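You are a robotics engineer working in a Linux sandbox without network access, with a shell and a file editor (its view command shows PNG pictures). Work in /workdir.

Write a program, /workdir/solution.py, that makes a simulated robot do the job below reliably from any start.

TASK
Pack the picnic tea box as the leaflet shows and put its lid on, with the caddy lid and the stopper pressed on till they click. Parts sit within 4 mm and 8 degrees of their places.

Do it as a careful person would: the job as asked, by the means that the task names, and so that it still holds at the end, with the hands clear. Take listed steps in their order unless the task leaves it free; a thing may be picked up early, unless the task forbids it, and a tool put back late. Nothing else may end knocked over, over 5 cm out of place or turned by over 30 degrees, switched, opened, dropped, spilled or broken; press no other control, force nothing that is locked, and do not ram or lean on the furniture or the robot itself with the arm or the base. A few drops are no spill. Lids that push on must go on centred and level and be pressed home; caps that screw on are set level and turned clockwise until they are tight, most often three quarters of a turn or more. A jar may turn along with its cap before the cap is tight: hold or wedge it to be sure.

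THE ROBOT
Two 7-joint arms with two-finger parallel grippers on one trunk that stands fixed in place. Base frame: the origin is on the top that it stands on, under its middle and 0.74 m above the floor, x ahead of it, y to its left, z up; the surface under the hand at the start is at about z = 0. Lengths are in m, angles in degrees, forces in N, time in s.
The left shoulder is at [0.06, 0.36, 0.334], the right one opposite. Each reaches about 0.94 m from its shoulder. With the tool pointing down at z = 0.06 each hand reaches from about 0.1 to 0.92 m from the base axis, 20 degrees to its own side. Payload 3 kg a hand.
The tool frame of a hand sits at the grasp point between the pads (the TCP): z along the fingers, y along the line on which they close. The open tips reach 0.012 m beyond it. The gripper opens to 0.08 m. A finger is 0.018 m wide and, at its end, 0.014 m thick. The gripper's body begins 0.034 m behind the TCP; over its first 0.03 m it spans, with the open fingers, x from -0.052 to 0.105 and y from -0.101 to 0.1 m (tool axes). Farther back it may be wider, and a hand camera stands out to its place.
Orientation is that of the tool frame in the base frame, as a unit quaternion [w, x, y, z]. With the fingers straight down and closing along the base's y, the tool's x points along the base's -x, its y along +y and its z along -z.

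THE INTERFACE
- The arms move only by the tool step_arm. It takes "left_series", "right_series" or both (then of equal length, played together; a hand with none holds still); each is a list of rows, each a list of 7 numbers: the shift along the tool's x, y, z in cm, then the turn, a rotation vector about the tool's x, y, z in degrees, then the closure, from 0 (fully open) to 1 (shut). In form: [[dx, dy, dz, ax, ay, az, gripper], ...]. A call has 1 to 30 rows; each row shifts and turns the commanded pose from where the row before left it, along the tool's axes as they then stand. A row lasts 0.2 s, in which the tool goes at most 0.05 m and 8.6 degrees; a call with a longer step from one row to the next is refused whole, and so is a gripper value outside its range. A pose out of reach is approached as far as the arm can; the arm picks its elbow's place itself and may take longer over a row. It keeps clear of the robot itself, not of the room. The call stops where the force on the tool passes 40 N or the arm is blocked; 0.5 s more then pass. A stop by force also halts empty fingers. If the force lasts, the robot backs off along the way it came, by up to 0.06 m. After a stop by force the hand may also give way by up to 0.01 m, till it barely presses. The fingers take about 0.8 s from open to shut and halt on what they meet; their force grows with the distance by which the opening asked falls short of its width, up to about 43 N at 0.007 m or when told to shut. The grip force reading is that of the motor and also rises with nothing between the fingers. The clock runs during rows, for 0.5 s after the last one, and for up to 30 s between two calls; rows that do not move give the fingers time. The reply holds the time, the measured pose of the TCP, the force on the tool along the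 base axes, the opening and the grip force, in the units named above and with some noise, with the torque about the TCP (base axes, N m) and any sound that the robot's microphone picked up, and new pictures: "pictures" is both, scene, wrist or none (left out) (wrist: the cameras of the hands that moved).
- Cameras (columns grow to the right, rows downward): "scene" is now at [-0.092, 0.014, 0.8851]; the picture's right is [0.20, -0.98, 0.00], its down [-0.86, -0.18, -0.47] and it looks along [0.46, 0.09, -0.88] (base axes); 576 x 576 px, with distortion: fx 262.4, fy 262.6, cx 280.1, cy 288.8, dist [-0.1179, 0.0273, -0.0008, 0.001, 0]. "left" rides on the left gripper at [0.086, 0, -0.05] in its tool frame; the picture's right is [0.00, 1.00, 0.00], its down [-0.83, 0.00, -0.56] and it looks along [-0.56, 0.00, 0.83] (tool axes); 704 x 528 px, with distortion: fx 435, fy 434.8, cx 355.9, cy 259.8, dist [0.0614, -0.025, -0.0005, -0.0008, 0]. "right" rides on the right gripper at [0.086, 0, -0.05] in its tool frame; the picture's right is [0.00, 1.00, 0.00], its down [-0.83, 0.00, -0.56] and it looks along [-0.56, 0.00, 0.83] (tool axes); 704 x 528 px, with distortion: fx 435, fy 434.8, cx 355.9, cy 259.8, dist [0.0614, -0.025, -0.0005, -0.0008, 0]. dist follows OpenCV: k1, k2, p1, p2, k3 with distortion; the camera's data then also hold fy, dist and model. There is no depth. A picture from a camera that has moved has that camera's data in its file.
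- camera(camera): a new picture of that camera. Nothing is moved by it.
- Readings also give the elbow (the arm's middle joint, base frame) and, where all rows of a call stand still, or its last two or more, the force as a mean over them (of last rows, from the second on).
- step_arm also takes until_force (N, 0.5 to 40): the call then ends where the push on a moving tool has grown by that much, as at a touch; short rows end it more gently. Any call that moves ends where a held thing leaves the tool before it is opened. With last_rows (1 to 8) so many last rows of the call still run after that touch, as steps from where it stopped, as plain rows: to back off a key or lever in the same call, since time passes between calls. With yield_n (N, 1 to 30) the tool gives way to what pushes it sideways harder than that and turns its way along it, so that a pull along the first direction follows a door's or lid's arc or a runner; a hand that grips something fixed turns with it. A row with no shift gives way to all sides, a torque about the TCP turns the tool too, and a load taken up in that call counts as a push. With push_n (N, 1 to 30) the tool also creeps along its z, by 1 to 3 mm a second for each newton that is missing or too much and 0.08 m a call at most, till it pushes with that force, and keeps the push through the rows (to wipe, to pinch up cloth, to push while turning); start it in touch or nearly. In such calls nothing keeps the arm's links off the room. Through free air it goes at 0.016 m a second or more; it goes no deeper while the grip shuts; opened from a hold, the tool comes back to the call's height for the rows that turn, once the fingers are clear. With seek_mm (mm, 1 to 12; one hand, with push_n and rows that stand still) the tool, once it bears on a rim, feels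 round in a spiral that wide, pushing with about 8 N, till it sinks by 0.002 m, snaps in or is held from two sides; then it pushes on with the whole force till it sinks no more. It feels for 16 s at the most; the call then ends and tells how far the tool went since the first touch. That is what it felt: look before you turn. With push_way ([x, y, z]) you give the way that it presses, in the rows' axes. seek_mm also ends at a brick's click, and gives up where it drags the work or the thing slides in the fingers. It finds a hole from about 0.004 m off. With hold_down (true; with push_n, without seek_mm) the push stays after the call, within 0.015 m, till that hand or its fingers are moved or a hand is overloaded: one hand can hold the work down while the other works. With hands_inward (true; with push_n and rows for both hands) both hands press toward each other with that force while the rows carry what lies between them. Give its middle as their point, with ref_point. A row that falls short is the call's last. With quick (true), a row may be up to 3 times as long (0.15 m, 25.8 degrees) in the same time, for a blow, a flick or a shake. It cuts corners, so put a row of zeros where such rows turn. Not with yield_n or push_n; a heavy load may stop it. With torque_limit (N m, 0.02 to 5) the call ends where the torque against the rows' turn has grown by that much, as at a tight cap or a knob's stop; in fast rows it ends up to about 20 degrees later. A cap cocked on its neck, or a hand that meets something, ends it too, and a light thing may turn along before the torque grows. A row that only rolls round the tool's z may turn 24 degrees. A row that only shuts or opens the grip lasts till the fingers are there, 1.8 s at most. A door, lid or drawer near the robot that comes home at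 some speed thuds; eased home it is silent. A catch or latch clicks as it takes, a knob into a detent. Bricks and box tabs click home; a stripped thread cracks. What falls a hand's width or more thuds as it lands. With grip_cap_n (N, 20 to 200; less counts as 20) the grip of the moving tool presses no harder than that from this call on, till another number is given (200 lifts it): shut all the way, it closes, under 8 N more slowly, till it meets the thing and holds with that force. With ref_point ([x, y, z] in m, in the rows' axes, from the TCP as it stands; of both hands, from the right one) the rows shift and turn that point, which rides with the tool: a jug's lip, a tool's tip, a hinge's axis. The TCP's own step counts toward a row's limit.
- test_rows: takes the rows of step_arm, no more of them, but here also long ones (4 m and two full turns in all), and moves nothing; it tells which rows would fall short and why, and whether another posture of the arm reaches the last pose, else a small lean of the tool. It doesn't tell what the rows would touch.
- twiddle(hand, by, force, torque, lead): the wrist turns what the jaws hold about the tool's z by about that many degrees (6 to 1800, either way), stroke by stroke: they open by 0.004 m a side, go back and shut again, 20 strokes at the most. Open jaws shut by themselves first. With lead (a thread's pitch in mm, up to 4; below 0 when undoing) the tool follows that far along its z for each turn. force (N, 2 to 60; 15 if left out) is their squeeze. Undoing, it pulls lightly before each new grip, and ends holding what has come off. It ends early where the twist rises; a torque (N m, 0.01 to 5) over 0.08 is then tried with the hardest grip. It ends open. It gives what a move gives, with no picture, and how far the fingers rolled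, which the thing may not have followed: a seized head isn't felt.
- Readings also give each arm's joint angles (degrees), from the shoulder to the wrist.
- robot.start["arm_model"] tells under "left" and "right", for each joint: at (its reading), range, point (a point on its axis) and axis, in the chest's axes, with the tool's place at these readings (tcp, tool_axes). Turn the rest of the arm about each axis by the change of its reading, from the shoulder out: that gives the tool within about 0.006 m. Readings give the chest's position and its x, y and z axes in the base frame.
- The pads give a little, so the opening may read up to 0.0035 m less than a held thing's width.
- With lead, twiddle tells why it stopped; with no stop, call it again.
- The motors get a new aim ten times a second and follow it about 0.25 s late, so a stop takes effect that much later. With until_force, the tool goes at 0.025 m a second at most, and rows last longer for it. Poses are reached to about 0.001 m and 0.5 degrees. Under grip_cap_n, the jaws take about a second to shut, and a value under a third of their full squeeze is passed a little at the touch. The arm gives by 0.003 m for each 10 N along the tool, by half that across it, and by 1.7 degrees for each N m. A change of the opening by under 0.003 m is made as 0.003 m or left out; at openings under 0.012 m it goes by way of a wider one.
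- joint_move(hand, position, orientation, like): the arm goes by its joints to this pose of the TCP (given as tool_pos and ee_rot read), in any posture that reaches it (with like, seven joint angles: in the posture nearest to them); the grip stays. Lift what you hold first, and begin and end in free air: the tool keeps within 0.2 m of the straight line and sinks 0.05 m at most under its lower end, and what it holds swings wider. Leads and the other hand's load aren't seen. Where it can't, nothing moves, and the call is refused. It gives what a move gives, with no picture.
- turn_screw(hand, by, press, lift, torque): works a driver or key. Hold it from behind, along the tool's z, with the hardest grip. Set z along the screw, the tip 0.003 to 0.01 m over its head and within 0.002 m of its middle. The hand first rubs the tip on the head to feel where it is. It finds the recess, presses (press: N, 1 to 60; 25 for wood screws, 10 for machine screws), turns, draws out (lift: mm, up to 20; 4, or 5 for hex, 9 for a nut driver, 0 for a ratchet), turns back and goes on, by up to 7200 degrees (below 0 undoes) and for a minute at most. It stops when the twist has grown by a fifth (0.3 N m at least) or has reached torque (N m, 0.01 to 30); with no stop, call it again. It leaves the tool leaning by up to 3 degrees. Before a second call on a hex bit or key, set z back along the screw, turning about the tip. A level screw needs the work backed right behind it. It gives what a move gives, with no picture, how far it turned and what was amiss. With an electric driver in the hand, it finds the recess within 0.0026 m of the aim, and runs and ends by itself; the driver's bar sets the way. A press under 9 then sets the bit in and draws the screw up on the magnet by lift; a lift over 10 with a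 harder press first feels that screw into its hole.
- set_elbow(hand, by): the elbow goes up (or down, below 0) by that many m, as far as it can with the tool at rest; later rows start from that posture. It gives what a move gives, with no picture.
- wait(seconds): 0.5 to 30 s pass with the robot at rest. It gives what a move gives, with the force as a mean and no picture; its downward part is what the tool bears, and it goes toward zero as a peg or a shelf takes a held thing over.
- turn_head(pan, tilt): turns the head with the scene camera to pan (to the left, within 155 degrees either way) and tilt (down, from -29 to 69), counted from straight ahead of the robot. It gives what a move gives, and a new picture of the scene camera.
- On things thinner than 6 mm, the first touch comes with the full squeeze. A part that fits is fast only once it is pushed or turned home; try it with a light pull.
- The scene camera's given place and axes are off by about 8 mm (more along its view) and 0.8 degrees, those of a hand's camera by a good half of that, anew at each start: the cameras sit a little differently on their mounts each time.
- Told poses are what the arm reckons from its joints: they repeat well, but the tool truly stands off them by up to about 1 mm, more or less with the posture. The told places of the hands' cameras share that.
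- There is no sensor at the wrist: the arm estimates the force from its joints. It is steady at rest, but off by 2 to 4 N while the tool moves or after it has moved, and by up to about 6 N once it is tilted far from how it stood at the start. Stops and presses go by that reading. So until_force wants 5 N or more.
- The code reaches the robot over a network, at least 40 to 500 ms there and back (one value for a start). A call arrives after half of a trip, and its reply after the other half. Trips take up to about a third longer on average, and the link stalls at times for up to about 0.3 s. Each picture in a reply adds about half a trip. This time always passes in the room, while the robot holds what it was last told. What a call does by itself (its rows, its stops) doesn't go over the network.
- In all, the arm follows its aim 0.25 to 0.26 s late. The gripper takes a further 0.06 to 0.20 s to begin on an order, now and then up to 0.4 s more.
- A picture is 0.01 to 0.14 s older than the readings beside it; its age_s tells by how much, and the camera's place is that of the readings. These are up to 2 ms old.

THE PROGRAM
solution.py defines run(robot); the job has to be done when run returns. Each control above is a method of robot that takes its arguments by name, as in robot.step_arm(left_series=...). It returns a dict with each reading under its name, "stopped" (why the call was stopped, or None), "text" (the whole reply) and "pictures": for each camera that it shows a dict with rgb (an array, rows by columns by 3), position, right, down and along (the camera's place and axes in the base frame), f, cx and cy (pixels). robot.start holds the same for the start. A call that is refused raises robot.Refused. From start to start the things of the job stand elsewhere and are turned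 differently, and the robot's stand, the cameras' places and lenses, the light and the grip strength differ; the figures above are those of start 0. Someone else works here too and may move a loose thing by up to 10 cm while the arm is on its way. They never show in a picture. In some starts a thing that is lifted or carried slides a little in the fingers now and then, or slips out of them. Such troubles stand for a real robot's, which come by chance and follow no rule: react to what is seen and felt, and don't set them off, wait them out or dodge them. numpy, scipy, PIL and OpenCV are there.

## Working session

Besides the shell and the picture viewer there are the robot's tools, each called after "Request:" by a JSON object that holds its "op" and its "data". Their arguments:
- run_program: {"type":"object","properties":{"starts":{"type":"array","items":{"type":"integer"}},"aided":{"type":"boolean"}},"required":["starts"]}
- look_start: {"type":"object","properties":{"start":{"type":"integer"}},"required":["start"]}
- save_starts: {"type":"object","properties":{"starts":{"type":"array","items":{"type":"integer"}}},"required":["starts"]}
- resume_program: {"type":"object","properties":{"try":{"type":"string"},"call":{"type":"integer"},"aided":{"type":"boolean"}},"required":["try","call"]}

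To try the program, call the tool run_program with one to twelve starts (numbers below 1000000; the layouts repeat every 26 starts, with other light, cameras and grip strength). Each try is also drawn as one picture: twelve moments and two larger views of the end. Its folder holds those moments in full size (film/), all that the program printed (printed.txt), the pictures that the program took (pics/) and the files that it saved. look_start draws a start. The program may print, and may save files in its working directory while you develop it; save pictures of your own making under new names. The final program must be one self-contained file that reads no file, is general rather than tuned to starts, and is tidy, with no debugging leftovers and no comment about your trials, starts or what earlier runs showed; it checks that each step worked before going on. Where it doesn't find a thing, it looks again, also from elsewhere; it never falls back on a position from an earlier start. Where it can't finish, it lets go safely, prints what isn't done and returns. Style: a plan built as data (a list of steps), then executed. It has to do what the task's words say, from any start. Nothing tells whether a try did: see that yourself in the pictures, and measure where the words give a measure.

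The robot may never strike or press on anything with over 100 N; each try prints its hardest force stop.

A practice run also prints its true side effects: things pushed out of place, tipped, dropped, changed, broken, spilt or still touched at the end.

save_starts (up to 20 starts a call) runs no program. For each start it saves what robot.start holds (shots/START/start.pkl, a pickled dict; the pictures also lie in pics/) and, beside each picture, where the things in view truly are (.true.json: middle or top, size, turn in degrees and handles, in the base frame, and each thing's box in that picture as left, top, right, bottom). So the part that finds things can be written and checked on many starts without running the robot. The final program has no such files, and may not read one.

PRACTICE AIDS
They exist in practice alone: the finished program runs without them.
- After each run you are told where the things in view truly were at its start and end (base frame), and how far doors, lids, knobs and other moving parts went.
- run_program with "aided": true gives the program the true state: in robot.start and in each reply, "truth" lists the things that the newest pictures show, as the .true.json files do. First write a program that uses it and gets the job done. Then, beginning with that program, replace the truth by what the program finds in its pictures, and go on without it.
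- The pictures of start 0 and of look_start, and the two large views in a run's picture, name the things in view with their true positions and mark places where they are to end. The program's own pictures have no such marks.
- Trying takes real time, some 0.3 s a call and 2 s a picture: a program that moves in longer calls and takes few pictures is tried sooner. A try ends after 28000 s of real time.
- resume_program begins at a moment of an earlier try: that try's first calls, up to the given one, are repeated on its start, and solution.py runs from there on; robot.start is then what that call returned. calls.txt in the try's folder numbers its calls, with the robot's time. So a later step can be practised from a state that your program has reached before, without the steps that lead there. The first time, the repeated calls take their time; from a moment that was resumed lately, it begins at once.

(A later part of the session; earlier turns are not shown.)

View /workdir/tmp/a.png

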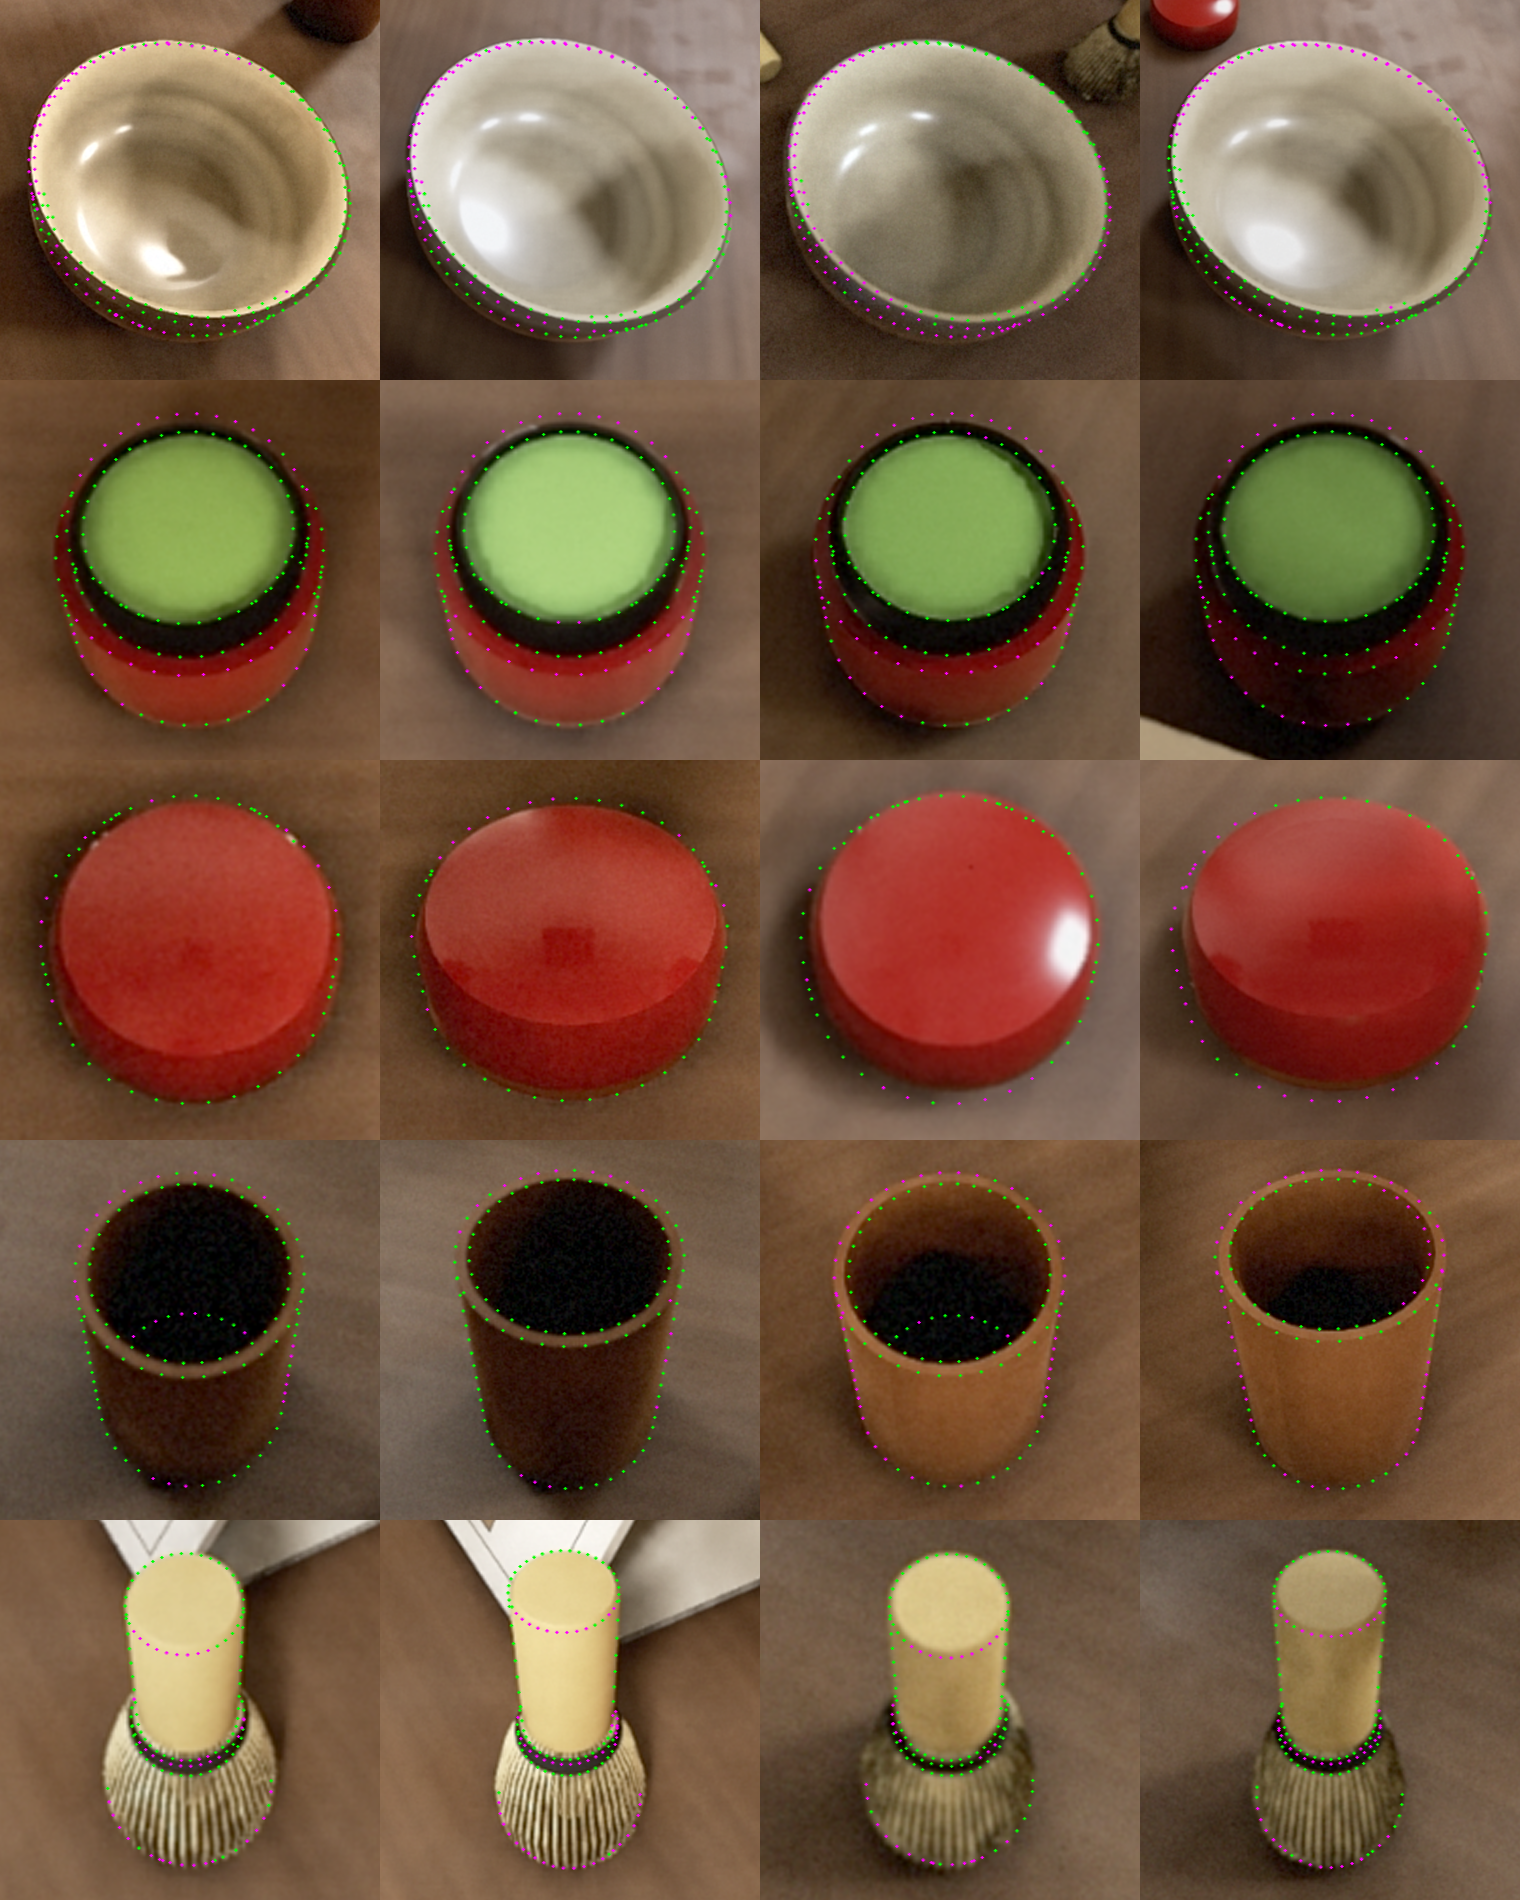

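```bash
cd /workdir && ls && wc -l src/*.py && cat build.py && cat src/a_head.py src/b_shapes.py
```

```text
build.py
d7
data.py
dev_truth.py
ex6.py
fake.py
kin0.py
lay.py
lib0.py
meas.py
meas2.py
meas4.py
mont.py
old
pics
runs
shots
solution.py
src
start0
t1.py
t2.py
t_cal.py
t_prof.py
tmp
vis.py
   82 src/a_head.py
  144 src/b_shapes.py
  116 src/c_chain.py
  163 src/e_vision.py
  189 src/f_arm.py
  694 total
import sys,glob
parts=sorted(glob.glob('/workdir/src/*.py'))
def source(extra=(),upto='z'):
    return ''.join(open(p).read() for p in parts if p.split('/')[-1][0]<=upto)+''.join('\n\n'+open('/workdir/'+e).read() for e in extra)
if __name__=='__main__':
    open('/workdir/solution.py','w').write(source(sys.argv[1:]))
"""Packs the picnic tea box in the order of its leaflet and puts the lid on.

The parts are found with the hand cameras, by fitting solid models of them to the pictures.
Hand, grasp and arm posture are chosen for each part from what is in reach and clear.
Poses are 4 x 4 matrices in the base frame; lengths are in m and angles in degrees, except
for joint angles (radians) and the tables that are marked as being in mm.
"""
from dataclasses import dataclass, field
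from itertools import accumulate, product

import cv2
import numpy as np
from scipy.ndimage import gaussian_filter1d
from scipy.optimize import least_squares
from scipy.spatial.transform import Rotation

MM = 1e-3


class Setback(Exception):
    """Something did not work out; the step may be tried again."""


# ---------------------------------------------------------------- poses

def shift(x=0.0, y=0.0, z=0.0):
    """A translation; arrays give a stack of them."""
    offset = np.stack(np.broadcast_arrays(x, y, z), -1)
    pose = np.tile(np.eye(4), offset.shape[:-1] + (1, 1))
    pose[..., :3, 3] = offset
    return pose


def turn(axis, degrees):
    """A rotation about 'x', 'y' or 'z'; an array of angles gives a stack of them."""
    angle = np.radians(degrees)
    i, j = {"x": (1, 2), "y": (2, 0), "z": (0, 1)}[axis]
    pose = np.tile(np.eye(4), np.shape(angle) + (1, 1))
    pose[..., i, i] = pose[..., j, j] = np.cos(angle)
    pose[..., j, i] = np.sin(angle)
    pose[..., i, j] = -np.sin(angle)
    return pose


def twist(offsets):
    """The small motion given by a translation and a rotation vector (radians)."""
    pose = shift(*offsets[:3])
    pose[:3, :3] = cv2.Rodrigues(np.asarray(offsets[3:6], float))[0]
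    return pose


def carry(pose, points):
    """Points of a pose's own frame, in the frame that the pose is given in."""
    return np.asarray(points) @ pose[..., :3, :3].swapaxes(-1, -2) + pose[..., None, :3, 3]


def unit(vectors):
    return vectors / np.maximum(np.linalg.norm(vectors, axis=-1, keepdims=True), 1e-12)


def angle_between(a, b):
    return np.degrees(np.arccos(np.clip((unit(a) * unit(b)).sum(-1), -1, 1)))


def heading(vector):
    return np.degrees(np.arctan2(vector[..., 1], vector[..., 0]))


def swing(source, target):
    """The shortest rotation that takes one direction into another."""
    return twist([0, 0, 0, *unit(np.cross(source, target)) * np.radians(angle_between(source, target))])


def about(point, motion):
    """A motion made about the given point instead of the origin."""
    return shift(*point) @ motion @ shift(*-np.asarray(point))


inverse = np.linalg.inv
UP = np.array([0.0, 0.0, 1.0])
FINGERS_DOWN = turn("y", 180)



# ---------------------------------------------------------------- the things and their shapes

# What each material looks like from above, beside a table of the first colour.
COLOURS = {"table": (85, 58, 42), "wood": (200, 168, 120), "bamboo": (205, 172, 105), "tines": (105, 85, 50),
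           "glaze": (160, 145, 110), "clay": (45, 28, 18), "brown": (88, 44, 20), "dark": (12, 9, 8),
           "handle": (62, 34, 24), "purple": (45, 25, 60), "recess": (105, 78, 50), "red": (135, 18, 16),
           "green": (105, 150, 50), "blue": (70, 105, 145), "white": (205, 195, 190), "hand": (45, 42, 42)}
MATERIALS = list(COLOURS)


class Loft:
    """A body with a round or many-sided section, stretched along its x by twice `stretch` (mm).

    Its profile has rows (radius, height, material from here on), in mm, and runs from the middle
    of the underside up the outside to the middle of the top or of the hollow.
    """

    def __init__(self, profile, sides=36, stretch=0.0, at=np.eye(4)):
        self.profile = np.array([row[:2] for row in profile]) * MM
        self.sides, self.stretch, self.at = sides, stretch * MM, at
        angles = (np.arange(sides) + 0.5) * 2 * np.pi / sides
        ways = np.stack([np.cos(angles), np.sin(angles), 0 * angles], 1) / np.cos(np.pi / sides)
        rings = carry(at, [r * ways + np.sign(ways) * [self.stretch, 0, 0] + z * UP for r, z in self.profile])
        after = np.roll(rings, -1, 1)
        self.quads = np.stack([rings[:-1], after[:-1], after[1:], rings[1:]], 2).reshape(-1, 4, 3)
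        bands = list(accumulate(profile[:-1], lambda last, row: row[2] if row[2:] else last, initial=""))
        self.materials = np.repeat([MATERIALS.index(name) for name in bands[1:]], sides)
        faces = np.arange(len(self.quads)).reshape(-1, sides)
        self.edges = [(self.quads[a, 2], self.quads[a, corner], a, b)
                      for corner, own, next_to in ((1, faces, np.roll(faces, -1, 1)), (3, faces[:-1], faces[1:]))
                      for a, b in zip(own.ravel(), next_to.ravel())]

    def gap(self, points):
        """The points' distances from the body, below zero inside it."""
        x, y, z = carry(inverse(self.at), points).T
        radius = np.maximum(np.abs(x) - self.stretch, np.abs(y)) if self.sides == 4 else np.hypot(x, y)
        r, z = radius[:, None] - self.profile[:-1, 0], z[:, None] - self.profile[:-1, 1]
        dr, dz = np.diff(self.profile, axis=0).T
        share = np.clip((r * dr + z * dz) / (dr * dr + dz * dz), 0, 1)
        crossings = ((z > 0) != (z > dz)) & ((r * dz - z * dr) * dz < 0)
        return np.hypot(r - share * dr, z - share * dz).min(1) * np.where(crossings.sum(1) % 2, -1, 1)


def slab(length, width, foot, top, material, at=np.eye(4)):
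    return Loft([(0, foot, material), (width / 2, foot), (width / 2, top), (0, top)], 4, (length - width) / 2, at)


def spot(x, y, z, radius, material):
    return Loft([(radius, z, material), (radius, z + 0.1), (0, z + 0.1)], at=shift(x * MM, y * MM))


class Thing:
    """A rigid thing: its lofts, its pose (None while that is not known) and points along its edges."""
    FAR = 0.05

    def __init__(self, name, *lofts, spins=(0,), pose=None):
        self.name, self.lofts, self.spins, self.pose = name, lofts, np.array(spins, float), pose
        self.quads = np.vstack([loft.quads for loft in lofts])
        self.materials = np.hstack([loft.materials for loft in lofts])
        self.normals = unit(np.cross(self.quads[:, 2] - self.quads[:, 0], self.quads[:, 3] - self.quads[:, 1]))
        firsts = accumulate((len(loft.quads) for loft in lofts), initial=0)
        marks = [(a + (b - a) * (k + 0.5) / count, unit(b - a), (first + face, first + neighbour))
                 for loft, first in zip(lofts, firsts) for a, b, face, neighbour in loft.edges
                 for count in [int(np.ceil(np.linalg.norm(b - a) / 0.005))] for k in range(count)]
        self.points, self.tangents, self.sides = map(np.array, zip(*marks))
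        self.low, self.high = self.quads.min((0, 1)), self.quads.max((0, 1))
        self.middle = (self.low + self.high) / 2

    def __str__(self):
        return self.name

    @property
    def centre(self):
        return carry(self.pose, [self.middle])[0]

    def heights(self, pose):
        """The heights of its lowest and highest points at a pose."""
        heights = carry(pose, self.points)[:, 2]
        return heights.min(), heights.max()

    def balls(self, pose):
        """Balls that roughly cover it at a pose."""
        cells = np.unique(np.round(carry(pose, self.points) / 0.012), axis=0)
        return np.hstack([cells * 0.012, np.full((len(cells), 1), 0.006)])

    def gap(self, balls):
        """The least gap to a set of balls (or to each of a stack of sets), FAR at most."""
        points, radii = carry(inverse(self.pose), balls[..., :3]), balls[..., 3]
        near = (np.abs(points - self.middle) - self.high + self.middle).max(-1) < radii + self.FAR
        gaps = np.full(radii.shape, self.FAR)
        gaps[near] = np.min([loft.gap(points[near]) for loft in self.lofts], axis=0) - radii[near]
        return gaps.min(-1)


def gap_to(things, balls):
    return np.min([thing.gap(balls) for thing in things], axis=0)


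ROUND, BOTH_WAYS = range(0, 360, 15), (0, 180)
BOX_FLOOR = 7
BOWL_SEAT, TUBE_SEAT, FLASK_SEAT = (-40, 0), (58, 31), (58, -29)


def catalogue():
    """All that stands on the table, each with its origin in the middle of its underside."""
    along_x = shift(0, 0, 7.5 * MM) @ turn("y", 90)
    things = [
        Thing("box", Loft([(0, 0, "wood"), (70, 0), (70, 92), (63, 92), (63, 13, "purple"), (0, 13)], 4, 32.5),
              spot(*BOWL_SEAT, 13, 25, "recess"), spot(*TUBE_SEAT, 13, 21, "recess"),
              spot(*FLASK_SEAT, 13, 21, "recess")),
        Thing("lid", Loft([(0, 0, "wood"), (62, 0), (62, 6), (70, 6), (70, 14), (0, 14)], 4, 32.5),
              slab(80, 14, 14, 34, "handle"), spins=BOTH_WAYS),
        Thing("tray", Loft([(0, 0, "wood"), (62, 0), (62, 6), (70, 6), (70, 38), (63, 38), (63, 10), (0, 10)], 4, 32.5),
              *[slab(8, 8, 10, 20, "purple", shift(x * MM, y * MM)) for x, y in product((-55, 55), (-14, 14))],
              spins=BOTH_WAYS),
        Thing("bowl", Loft([(0, 0, "clay"), (24.5, 0), (24.5, 6), (36, 11), (44.5, 22), (49, 38), (50.3, 56),
                            (48.5, 57.5, "glaze"), (46.8, 56), (45.5, 38), (41, 24), (33, 14), (23, 11), (0, 11)]),
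              spins=ROUND),
        Thing("scoop case", Loft([(0, -80, "bamboo"), (7.5, -80), (7.5, -46, "purple"), (7.5, -42, "bamboo"),
                                  (7.5, 42, "purple"), (7.5, 46, "bamboo"), (7.5, 80), (0, 80)], 8, at=along_x),
              spins=BOTH_WAYS),
        Thing("stand", slab(44, 44, 0, 18, "wood"), spot(0, 0, 18, 6.5, "dark"), spins=range(0, 360, 90)),
        Thing("caddy", Loft([(0, 0, "red"), (21, 0), (23, 5), (23, 32), (20, 32, "dark"), (20, 42), (18.5, 43),
                             (17.5, 40, "green"), (0, 40)]), spins=ROUND),
        Thing("caddy lid", Loft([(0, 0, "red"), (23.5, 0), (23.5, 13), (21, 18), (0, 19)]), spins=ROUND),
        Thing("flask", Loft([(0, 0, "blue"), (20, 0), (21, 5), (21, 28), (18, 37), (10.5, 43), (10.5, 56),
                             (7.5, 56, "dark"), (6, 54), (6, 40), (0, 40)]), spins=ROUND),
        Thing("whisk", Loft([(0, 0, "tines"), (13, 0), (15.5, 8), (14.5, 20), (9.5, 34, "dark"), (9.5, 38),
                             (8.5, 38, "bamboo"), (8.5, 74), (0, 74)]), spins=ROUND),
        Thing("tube", Loft([(0, 0, "brown"), (20.2, 0), (20.2, 58), (17.7, 58, "dark"), (17.7, 3), (0, 3)]),
              spins=ROUND),
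        Thing("stopper", Loft([(0, 0, "bamboo"), (4.5, 0), (5.75, 2), (5.75, 12), (8.5, 12), (8.5, 14.5, "red"),
                               (8.5, 16, "bamboo"), (8.5, 26), (6.5, 29), (0, 29)], 24), spins=ROUND),
        Thing("leaflet", slab(420, 297, -4, 0, "white", turn("x", 64) @ shift(0, 0.1485)))]
    return {thing.name: thing for thing in things}


def fixtures():
    """The wall behind the table and the mast of the head."""
    return [Thing("wall", slab(2400, 100, 0, 1200, "table"), pose=shift(0.79) @ turn("z", 90)),
            Thing("mast", slab(150, 80, 0, 160, "hand"), pose=shift(-0.06)),
            Thing("pole", slab(100, 100, 0, 1000, "hand"), pose=shift(-0.09))]
```

```bash
cd /workdir && cat src/c_chain.py src/e_vision.py
```

```text
# ---------------------------------------------------------------- the arms' geometry

LINKS = [turn("x", tip) @ shift(a, 0, d) for a, d, tip in
         [(0, 0, 0), (0, 0, -90), (0, 0.316, 90), (0.0825, 0, 90), (-0.0825, 0.384, -90), (0, 0, 90),
          (0.088, 0, 90)]]
TOOL = shift(0, 0, 0.207) @ turn("z", 180)

# Balls (x, y, z, radius; mm) that cover links 1 to 6, each in its link's frame.
LINK_BALLS = [np.array(balls) * MM for balls in (
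    [(0, 0, -120, 60), (0, -40, -70, 55), (0, -30, 0, 60), (0, -80, 0, 58)],
    [(0, 0, 30, 60), (0, 0, 80, 58), (0, -70, 40, 55), (0, -120, 0, 60), (0, -170, 0, 60)],
    [(0, 0, -100, 60), (40, 30, -40, 58), (80, 60, 0, 55), (80, 20, 0, 55)],
    [(0, 0, 20, 55), (0, 0, 60, 55), (-45, 40, 30, 58), (-80, 100, 0, 58)],
    [(0, 0, -220, 58), (0, 40, -180, 48), (0, 80, -130, 32), (0, 90, -80, 32), (0, 85, 0, 48), (0, 35, 0, 50)],
    [(0, 0, 5, 50), (45, 10, 0, 50), (88, 35, 0, 48), (88, -15, 0, 48)])]
UPPER_ARM, FOREARM, WRIST = slice(0, 9), slice(15, 20), slice(20, None)

# The gripper's body, the case on its back and its camera, in the tool frame.
PALM_BALLS = MM * np.array(
    [(x, y, -42, 8) for x in (-13, 13) for y in np.linspace(-94, 94, 15)]
    + [(x, y, -78, 20) for x in (-11, 11) for y in np.linspace(-84, 84, 7)]
    + [(-44, y, z, 9) for y in (-22, 0, 22) for z in (-55, -75)]
    + [(0, 0, -125, 47), (0, 65, -115, 30), (0, -65, -115, 30), (96, 0, -66, 21), (60, 0, -83, 12)])


def finger_balls(opening):
    finger = MM * np.array([(-4, 7, 7, 5), (4, 7, 7, 5), (0, 7, -2, 9), (0, 15, -22, 11)])
    finger[:, 1] += opening / 2
    return np.vstack([finger, finger * [1, -1, 1, 1]])


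def placed_balls(pose, balls):
    centres = carry(pose, balls[:, :3])
    return np.concatenate([centres, np.broadcast_to(balls[:, 3:], centres.shape[:-1] + (1,))], -1)


def gap_between(balls, others):
    """The least gap between two sets of balls."""
    a, b = balls[..., :3], others[..., :3]
    squares = (a * a).sum(-1)[..., None] + (b * b).sum(-1)[..., None, :] - 2 * a @ b.swapaxes(-1, -2)
    return (np.sqrt(np.maximum(squares, 0)) - balls[..., 3:] - others[..., None, :, 3]).min((-1, -2))


class Chain:
    """Kinematics of one arm. Its joint vectors count alike for both arms; readings are mirrored."""

    def __init__(self, model, chest):
        self.side = np.sign(model["axis"][0][2])
        self.shoulder = np.add(chest, model["point"][0])
        self.signs = np.array([self.side, 1, self.side, -1, self.side, -1, self.side])
        self.zeros = np.array([0, 0, 0, 0, 0, 180.0, 0])
        self.low, self.high = np.sort(self.joints(np.transpose(model["range"])), axis=0)
        self.foot = Thing("foot", Loft([(0, 0, "white"), (74, 0), (74, 70), (62, 80), (62, 200), (0, 200)], 16),
                          slab(180, 140, 0, 110, "white", shift(-0.085) @ turn("z", 90)),
                          pose=shift(*self.shoulder[:2]))

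    def joints(self, readings):
        return np.radians(self.signs * readings + self.zeros)

    def readings(self, joints):
        return (np.degrees(joints) - self.zeros) * self.signs

    def frames(self, joints):
        """The frames of the seven links and of the tool."""
        frames = [shift(*self.shoulder)]
        for k, link in enumerate(LINKS):
            frames.append(frames[-1] @ link @ turn("z", np.degrees(joints[..., k])))
        return np.stack(frames[1:] + [frames[-1] @ TOOL], -3)

    def tool(self, joints):
        return self.frames(joints)[..., 7, :, :]

    def balls(self, joints):
        frames = self.frames(joints)
        return np.concatenate([placed_balls(frames[..., k, :, :], balls) for k, balls in enumerate(LINK_BALLS)], -2)

    def slack(self, joints):
        """Degrees left to the nearest joint's end."""
        return np.degrees(np.minimum(joints - self.low, self.high - joints).min(-1))

    def follow(self, poses, joints, rounds=8, keep_elbow=False):
        """Joint vectors for a stack of poses, close to the given ones, and which of them fit."""
        joints = joints.copy()
        for _ in range(rounds):
            frames = self.frames(joints)
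            tool, axes = frames[:, 7], frames[:, :7, :3, 2]
            spin = Rotation.from_matrix(poses[:, :3, :3] @ tool[:, :3, :3].swapaxes(1, 2)).as_rotvec()
            error = np.hstack([poses[:, :3, 3] - tool[:, :3, 3], 0.3 * spin])
            rates = np.dstack([np.cross(axes, tool[:, None, :3, 3] - frames[:, :7, :3, 3]), 0.3 * axes])
            if keep_elbow:
                rates[:, 2] = 0
            step = (rates @ np.linalg.solve(rates.swapaxes(1, 2) @ rates + 1e-4 * np.eye(6), error[..., None]))[..., 0]
            joints += step / np.maximum(np.abs(step).max(1, keepdims=True) / 0.4, 1)
            joints[:, 3] = np.clip(joints[:, 3], -3.3, -0.5)
        return joints, np.linalg.norm(error, axis=1) < 0.5 * MM

    def reach(self, poses, elbow):
        """Joint vectors with the elbow up and swung aside by the given angles, and which of them fit."""
        way = poses[:, :3, 2]
        wrist = poses[:, :3, 3] - 0.207 * way - self.shoulder
        outward = unit(wrist * [1, 1, 0])
        across = np.cross(UP, outward)
        offset = unit(np.cross(way, across))
        wrist -= 0.088 * offset
        span = np.clip(np.linalg.norm(wrist, axis=1), 0.2, 0.7)
        lift = np.arctan2((wrist * outward).sum(1), wrist[:, 2]) - np.arccos((span ** 2 - 0.0476) / (0.6532 * span)) - 0.255
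        bend = np.arccos((0.261 - span ** 2) / 0.2566) - 3.608
        pitch = np.arctan2((way * outward).sum(1), -way[:, 2])
        roll = np.arctan2((poses[:, :3, 1] * offset).sum(1), -(poses[:, :3, 0] * offset).sum(1))
        guess = np.stack([np.radians(heading(outward)) - elbow * np.cos(lift), lift, elbow, bend, 0 * bend,
                          np.minimum(lift - bend + pitch, 3.0), roll], 1)
        joints, fits = self.follow(poses, guess, 16, keep_elbow=True)
        middle = (self.low + self.high) / 2
        return (joints - middle + np.pi) % (2 * np.pi) - np.pi + middle, fits



# ---------------------------------------------------------------- seeing

PALETTE = np.array(list(COLOURS.values()), float)
LENS = shift(0.086, 0, -0.05) @ turn("y", -34.24) @ turn("z", 90)
DARKNESS = 12.0


def finger_things(tool, opening):
    """The fingers, with a margin, as they stand in the hand camera's way."""
    lofts = [slab(length, width, foot, top, "hand", shift(0, side * (opening / 2 + middle * MM)))
             for side in (-1, 1) for length, width, foot, top, middle in ((21, 17, -12, 13, 7), (30, 30, -50, -3, 15))]
    return Thing("fingers", *lofts, pose=tool)


def cast(things, eye, rays):
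    """What rays from an eye meet first: the multiple of each ray, the material and its shaded colour."""
    quads = np.vstack([carry(thing.pose, thing.quads) for thing in things]) - eye
    materials = np.hstack([thing.materials for thing in things])
    normals = unit(np.cross(quads[:, 2] - quads[:, 0], quads[:, 3] - quads[:, 1]))
    offsets = (normals * quads[:, 0]).sum(1)
    middle = unit(unit(rays).mean(0))
    cone = angle_between(rays, middle).max() + angle_between(quads, quads[:, :1]).max(1)
    faces = np.flatnonzero((offsets < 0) & (angle_between(quads[:, 0], middle) <= cone))
    fences = np.cross(quads[faces], np.roll(quads[faces], -1, 1)).reshape(-1, 3)
    ray, face = np.nonzero((rays @ fences.T <= 1e-12).reshape(len(rays), -1, 4).all(2))
    face = faces[face]
    along = offsets[face] / (rays[ray] * normals[face]).sum(1)
    order = [k for k in np.argsort(-along) if along[k] > 0]
    depth, material, slope = np.full(len(rays), np.inf), np.zeros(len(rays), int), np.ones(len(rays))
    depth[ray[order]], material[ray[order]], slope[ray[order]] = along[order], materials[face[order]], normals[face[order], 2]
    return depth, material, PALETTE[material] * (0.6 + 0.4 * slope[:, None])


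def sample(image, pixels):
    return cv2.remap(image, pixels.astype(np.float32), None, cv2.INTER_LINEAR, borderMode=cv2.BORDER_REPLICATE)


@dataclass
class Match:
    """Points on a thing's edges, and where a picture shows these edges."""
    points: np.ndarray
    pixels: np.ndarray
    normals: np.ndarray
    weights: np.ndarray
    found: np.ndarray


class Picture:
    """A picture of a hand's camera."""

    def __init__(self, shot, arm):
        self.shot, self.arm = shot, arm
        self.rgb = cv2.GaussianBlur(shot["rgb"].astype(np.float32), (0, 0), 0.7)
        self.size = np.array(self.rgb.shape[1::-1])
        self.told = shift(*shot["position"])
        self.told[:3, :3] = np.transpose([shot["right"], shot["down"], shot["along"]])
        self.fingers = finger_things(arm.pose, arm.opening)
        soft = np.log(cv2.GaussianBlur(self.rgb, (0, 0), 1.5) + DARKNESS)
        self.slopes = np.dstack(np.gradient(soft, axis=(1, 0)))

    @property
    def eye(self):
        return (self.told @ self.arm.mount)[:3, 3]

    def project(self, points):
        x, y, depth = np.moveaxis(carry(inverse(self.told @ self.arm.mount), points), -1, 0)
        x, y = x / np.maximum(depth, MM), y / np.maximum(depth, MM)
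        k1, k2, p1, p2, _ = self.shot["dist"]
        r2 = np.minimum(x * x + y * y, 1.3)
        grow = 1 + k1 * r2 + k2 * r2 * r2 + 2 * p1 * y + 2 * p2 * x
        return np.stack([self.shot["f"] * (x * grow + p2 * r2) + self.shot["cx"],
                         self.shot["fy"] * (y * grow + p1 * r2) + self.shot["cy"]], -1)

    def contains(self, pixels):
        return ((pixels > 5) & (pixels < self.size - 6)).all(-1)

    def edges(self, thing):
        """The edge points of a thing that should show, their normals and the change of colour across them."""
        points = carry(thing.pose, thing.points)
        rays, normals = points - self.eye, thing.normals[thing.sides] @ thing.pose[:3, :3].T
        facing = (normals * rays[:, None]).sum(-1) < 0
        creased = ((normals[:, 0] * normals[:, 1]).sum(1) < 0.6) | (np.ptp(thing.materials[thing.sides], axis=1) > 0)
        chosen = np.flatnonzero(((facing.sum(1) == 1) | facing.all(1) & creased) & self.contains(self.project(points)))
        if not len(chosen):
            return chosen, np.zeros((0, 2)), np.zeros((0, 3))
        rays = rays[chosen]
        reach = np.linalg.norm(rays, axis=1, keepdims=True)
        across = unit(np.cross(rays, thing.tangents[chosen] @ thing.pose[:3, :3].T)) * reach * 1.5 / self.shot["f"]
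        things = [other for other in self.arm.scene if other.pose is not None] + [self.fingers]
        depth, material, colour = cast(things, self.eye, np.vstack([rays, rays - across, rays + across]))
        contrast = np.diff(np.log(colour.reshape(3, -1, 3)[1:] + DARKNESS), axis=0)[0]
        shown = (depth[:len(rays)] > 1 - 1.5 * MM / reach[:, 0]) & (np.linalg.norm(contrast, axis=1) > 0.3)
        shown &= (material.reshape(3, -1) != MATERIALS.index("hand")).all(0)
        normals = unit(self.project(points[chosen] + across) - self.project(points[chosen]))
        return chosen[shown], normals[shown], contrast[shown]

    def match(self, thing, slide, reach):
        """Slides a thing's outline over the picture by up to `slide` pixels, then seeks each edge within `reach`."""
        chosen, normals, contrast = self.edges(thing)
        pixels = self.project(carry(thing.pose, thing.points[chosen]))
        strength, tint = np.linalg.norm(contrast, axis=1), unit(contrast)
        weights = np.minimum(strength, 1.2)
        if not len(chosen):
            return Match(thing.points[chosen], pixels, normals, weights, weights > 0)
        if slide:
            moves = np.array(list(product(np.arange(-slide, slide + 1, 2), repeat=2)))
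            column, row = np.moveaxis(np.clip(np.round(pixels + moves[:, None]), 0, self.size - 1).astype(int), -1, 0)
            answers = (self.slopes[row, column] * (normals[:, :, None] * tint[:, None]).reshape(-1, 6)).sum(-1)
            fits = np.clip(answers / strength, -0.05, 0.12) @ weights
            pixels = pixels + moves[(fits * (1 - 0.1 * np.linalg.norm(moves, axis=1) / slide)).argmax()]
        steps = np.arange(-reach - 3, reach + 3.1, 0.25)
        profiles = sample(self.rgb, pixels[:, None] + steps[:, None] * normals[:, None])
        profiles /= profiles.mean(1, keepdims=True) + DARKNESS
        answers = 4 * gaussian_filter1d((profiles * tint[:, None]).sum(-1), 3, axis=1, order=1)
        peaks = (answers > np.roll(answers, 1, 1)) & (answers >= np.roll(answers, -1, 1)) & (np.abs(steps) <= reach)
        answers = np.where(peaks, answers, 0)
        best = (answers * (1 - 0.4 * (steps / reach) ** 2)).argmax(1)
        found = answers[np.arange(len(best)), best] > 0.015 + 0.035 * strength
        return Match(thing.points[chosen], pixels + steps[best, None] * normals, normals, weights, found)

    def misses(self, thing, match):
        """By how many pixels the edges that were found lie beside those of the thing."""
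        return ((self.project(carry(thing.pose, match.points)) - match.pixels) * match.normals).sum(1)[match.found]


def spread(x=0.0, y=0.0, z=0.0, roll=0.0, pitch=0.0, yaw=0.0):
    """How far a pose may be off, from mm and degrees."""
    return np.r_[np.array([x, y, z]) * MM, np.radians([roll, pitch, yaw])]


def support(pictures, thing):
    """The share of a thing's edges that the pictures show where they should be, and the edges' amount."""
    matches = [picture.match(thing, 0, 2) for picture in pictures]
    amount = sum(match.weights.sum() for match in matches)
    return sum(match.weights[match.found].sum() for match in matches) / (amount + 3), amount


def fit(pictures, thing, leeway, slide=12, frame=None, mount_leeway=spread()):
    """Moves a thing (about the axes of `frame`), and the camera on its mount, till its edges fit the pictures."""
    arm = pictures[0].arm
    frame = shift(*thing.centre) if frame is None else frame
    pose, mount, scales = inverse(frame) @ thing.pose, arm.mount, np.r_[leeway, mount_leeway]
    free = np.flatnonzero(scales)

    def place(values):
        offsets = np.zeros(12)
        offsets[free] = values * scales[free]
        thing.pose, arm.mount = frame @ twist(offsets[:6]) @ pose, mount @ twist(offsets[6:])

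    def errors(values, matches, softness):
        place(values)
        misses = np.hstack([picture.misses(thing, match) for picture, match in zip(pictures, matches)])
        weights = np.hstack([match.weights[match.found] for match in matches])
        return np.r_[np.sign(misses) * np.sqrt(weights * np.log1p((misses / softness) ** 2)), values]

    values = np.zeros(len(free))
    for slide, reach, softness in ((slide, 7, 3.0), (0, 5, 1.5), (0, 3, 0.8)):
        matches = [picture.match(thing, slide, reach) for picture in pictures]
        values = least_squares(errors, values, args=(matches, softness), max_nfev=25).x
        place(values)
    return support(pictures, thing)
```

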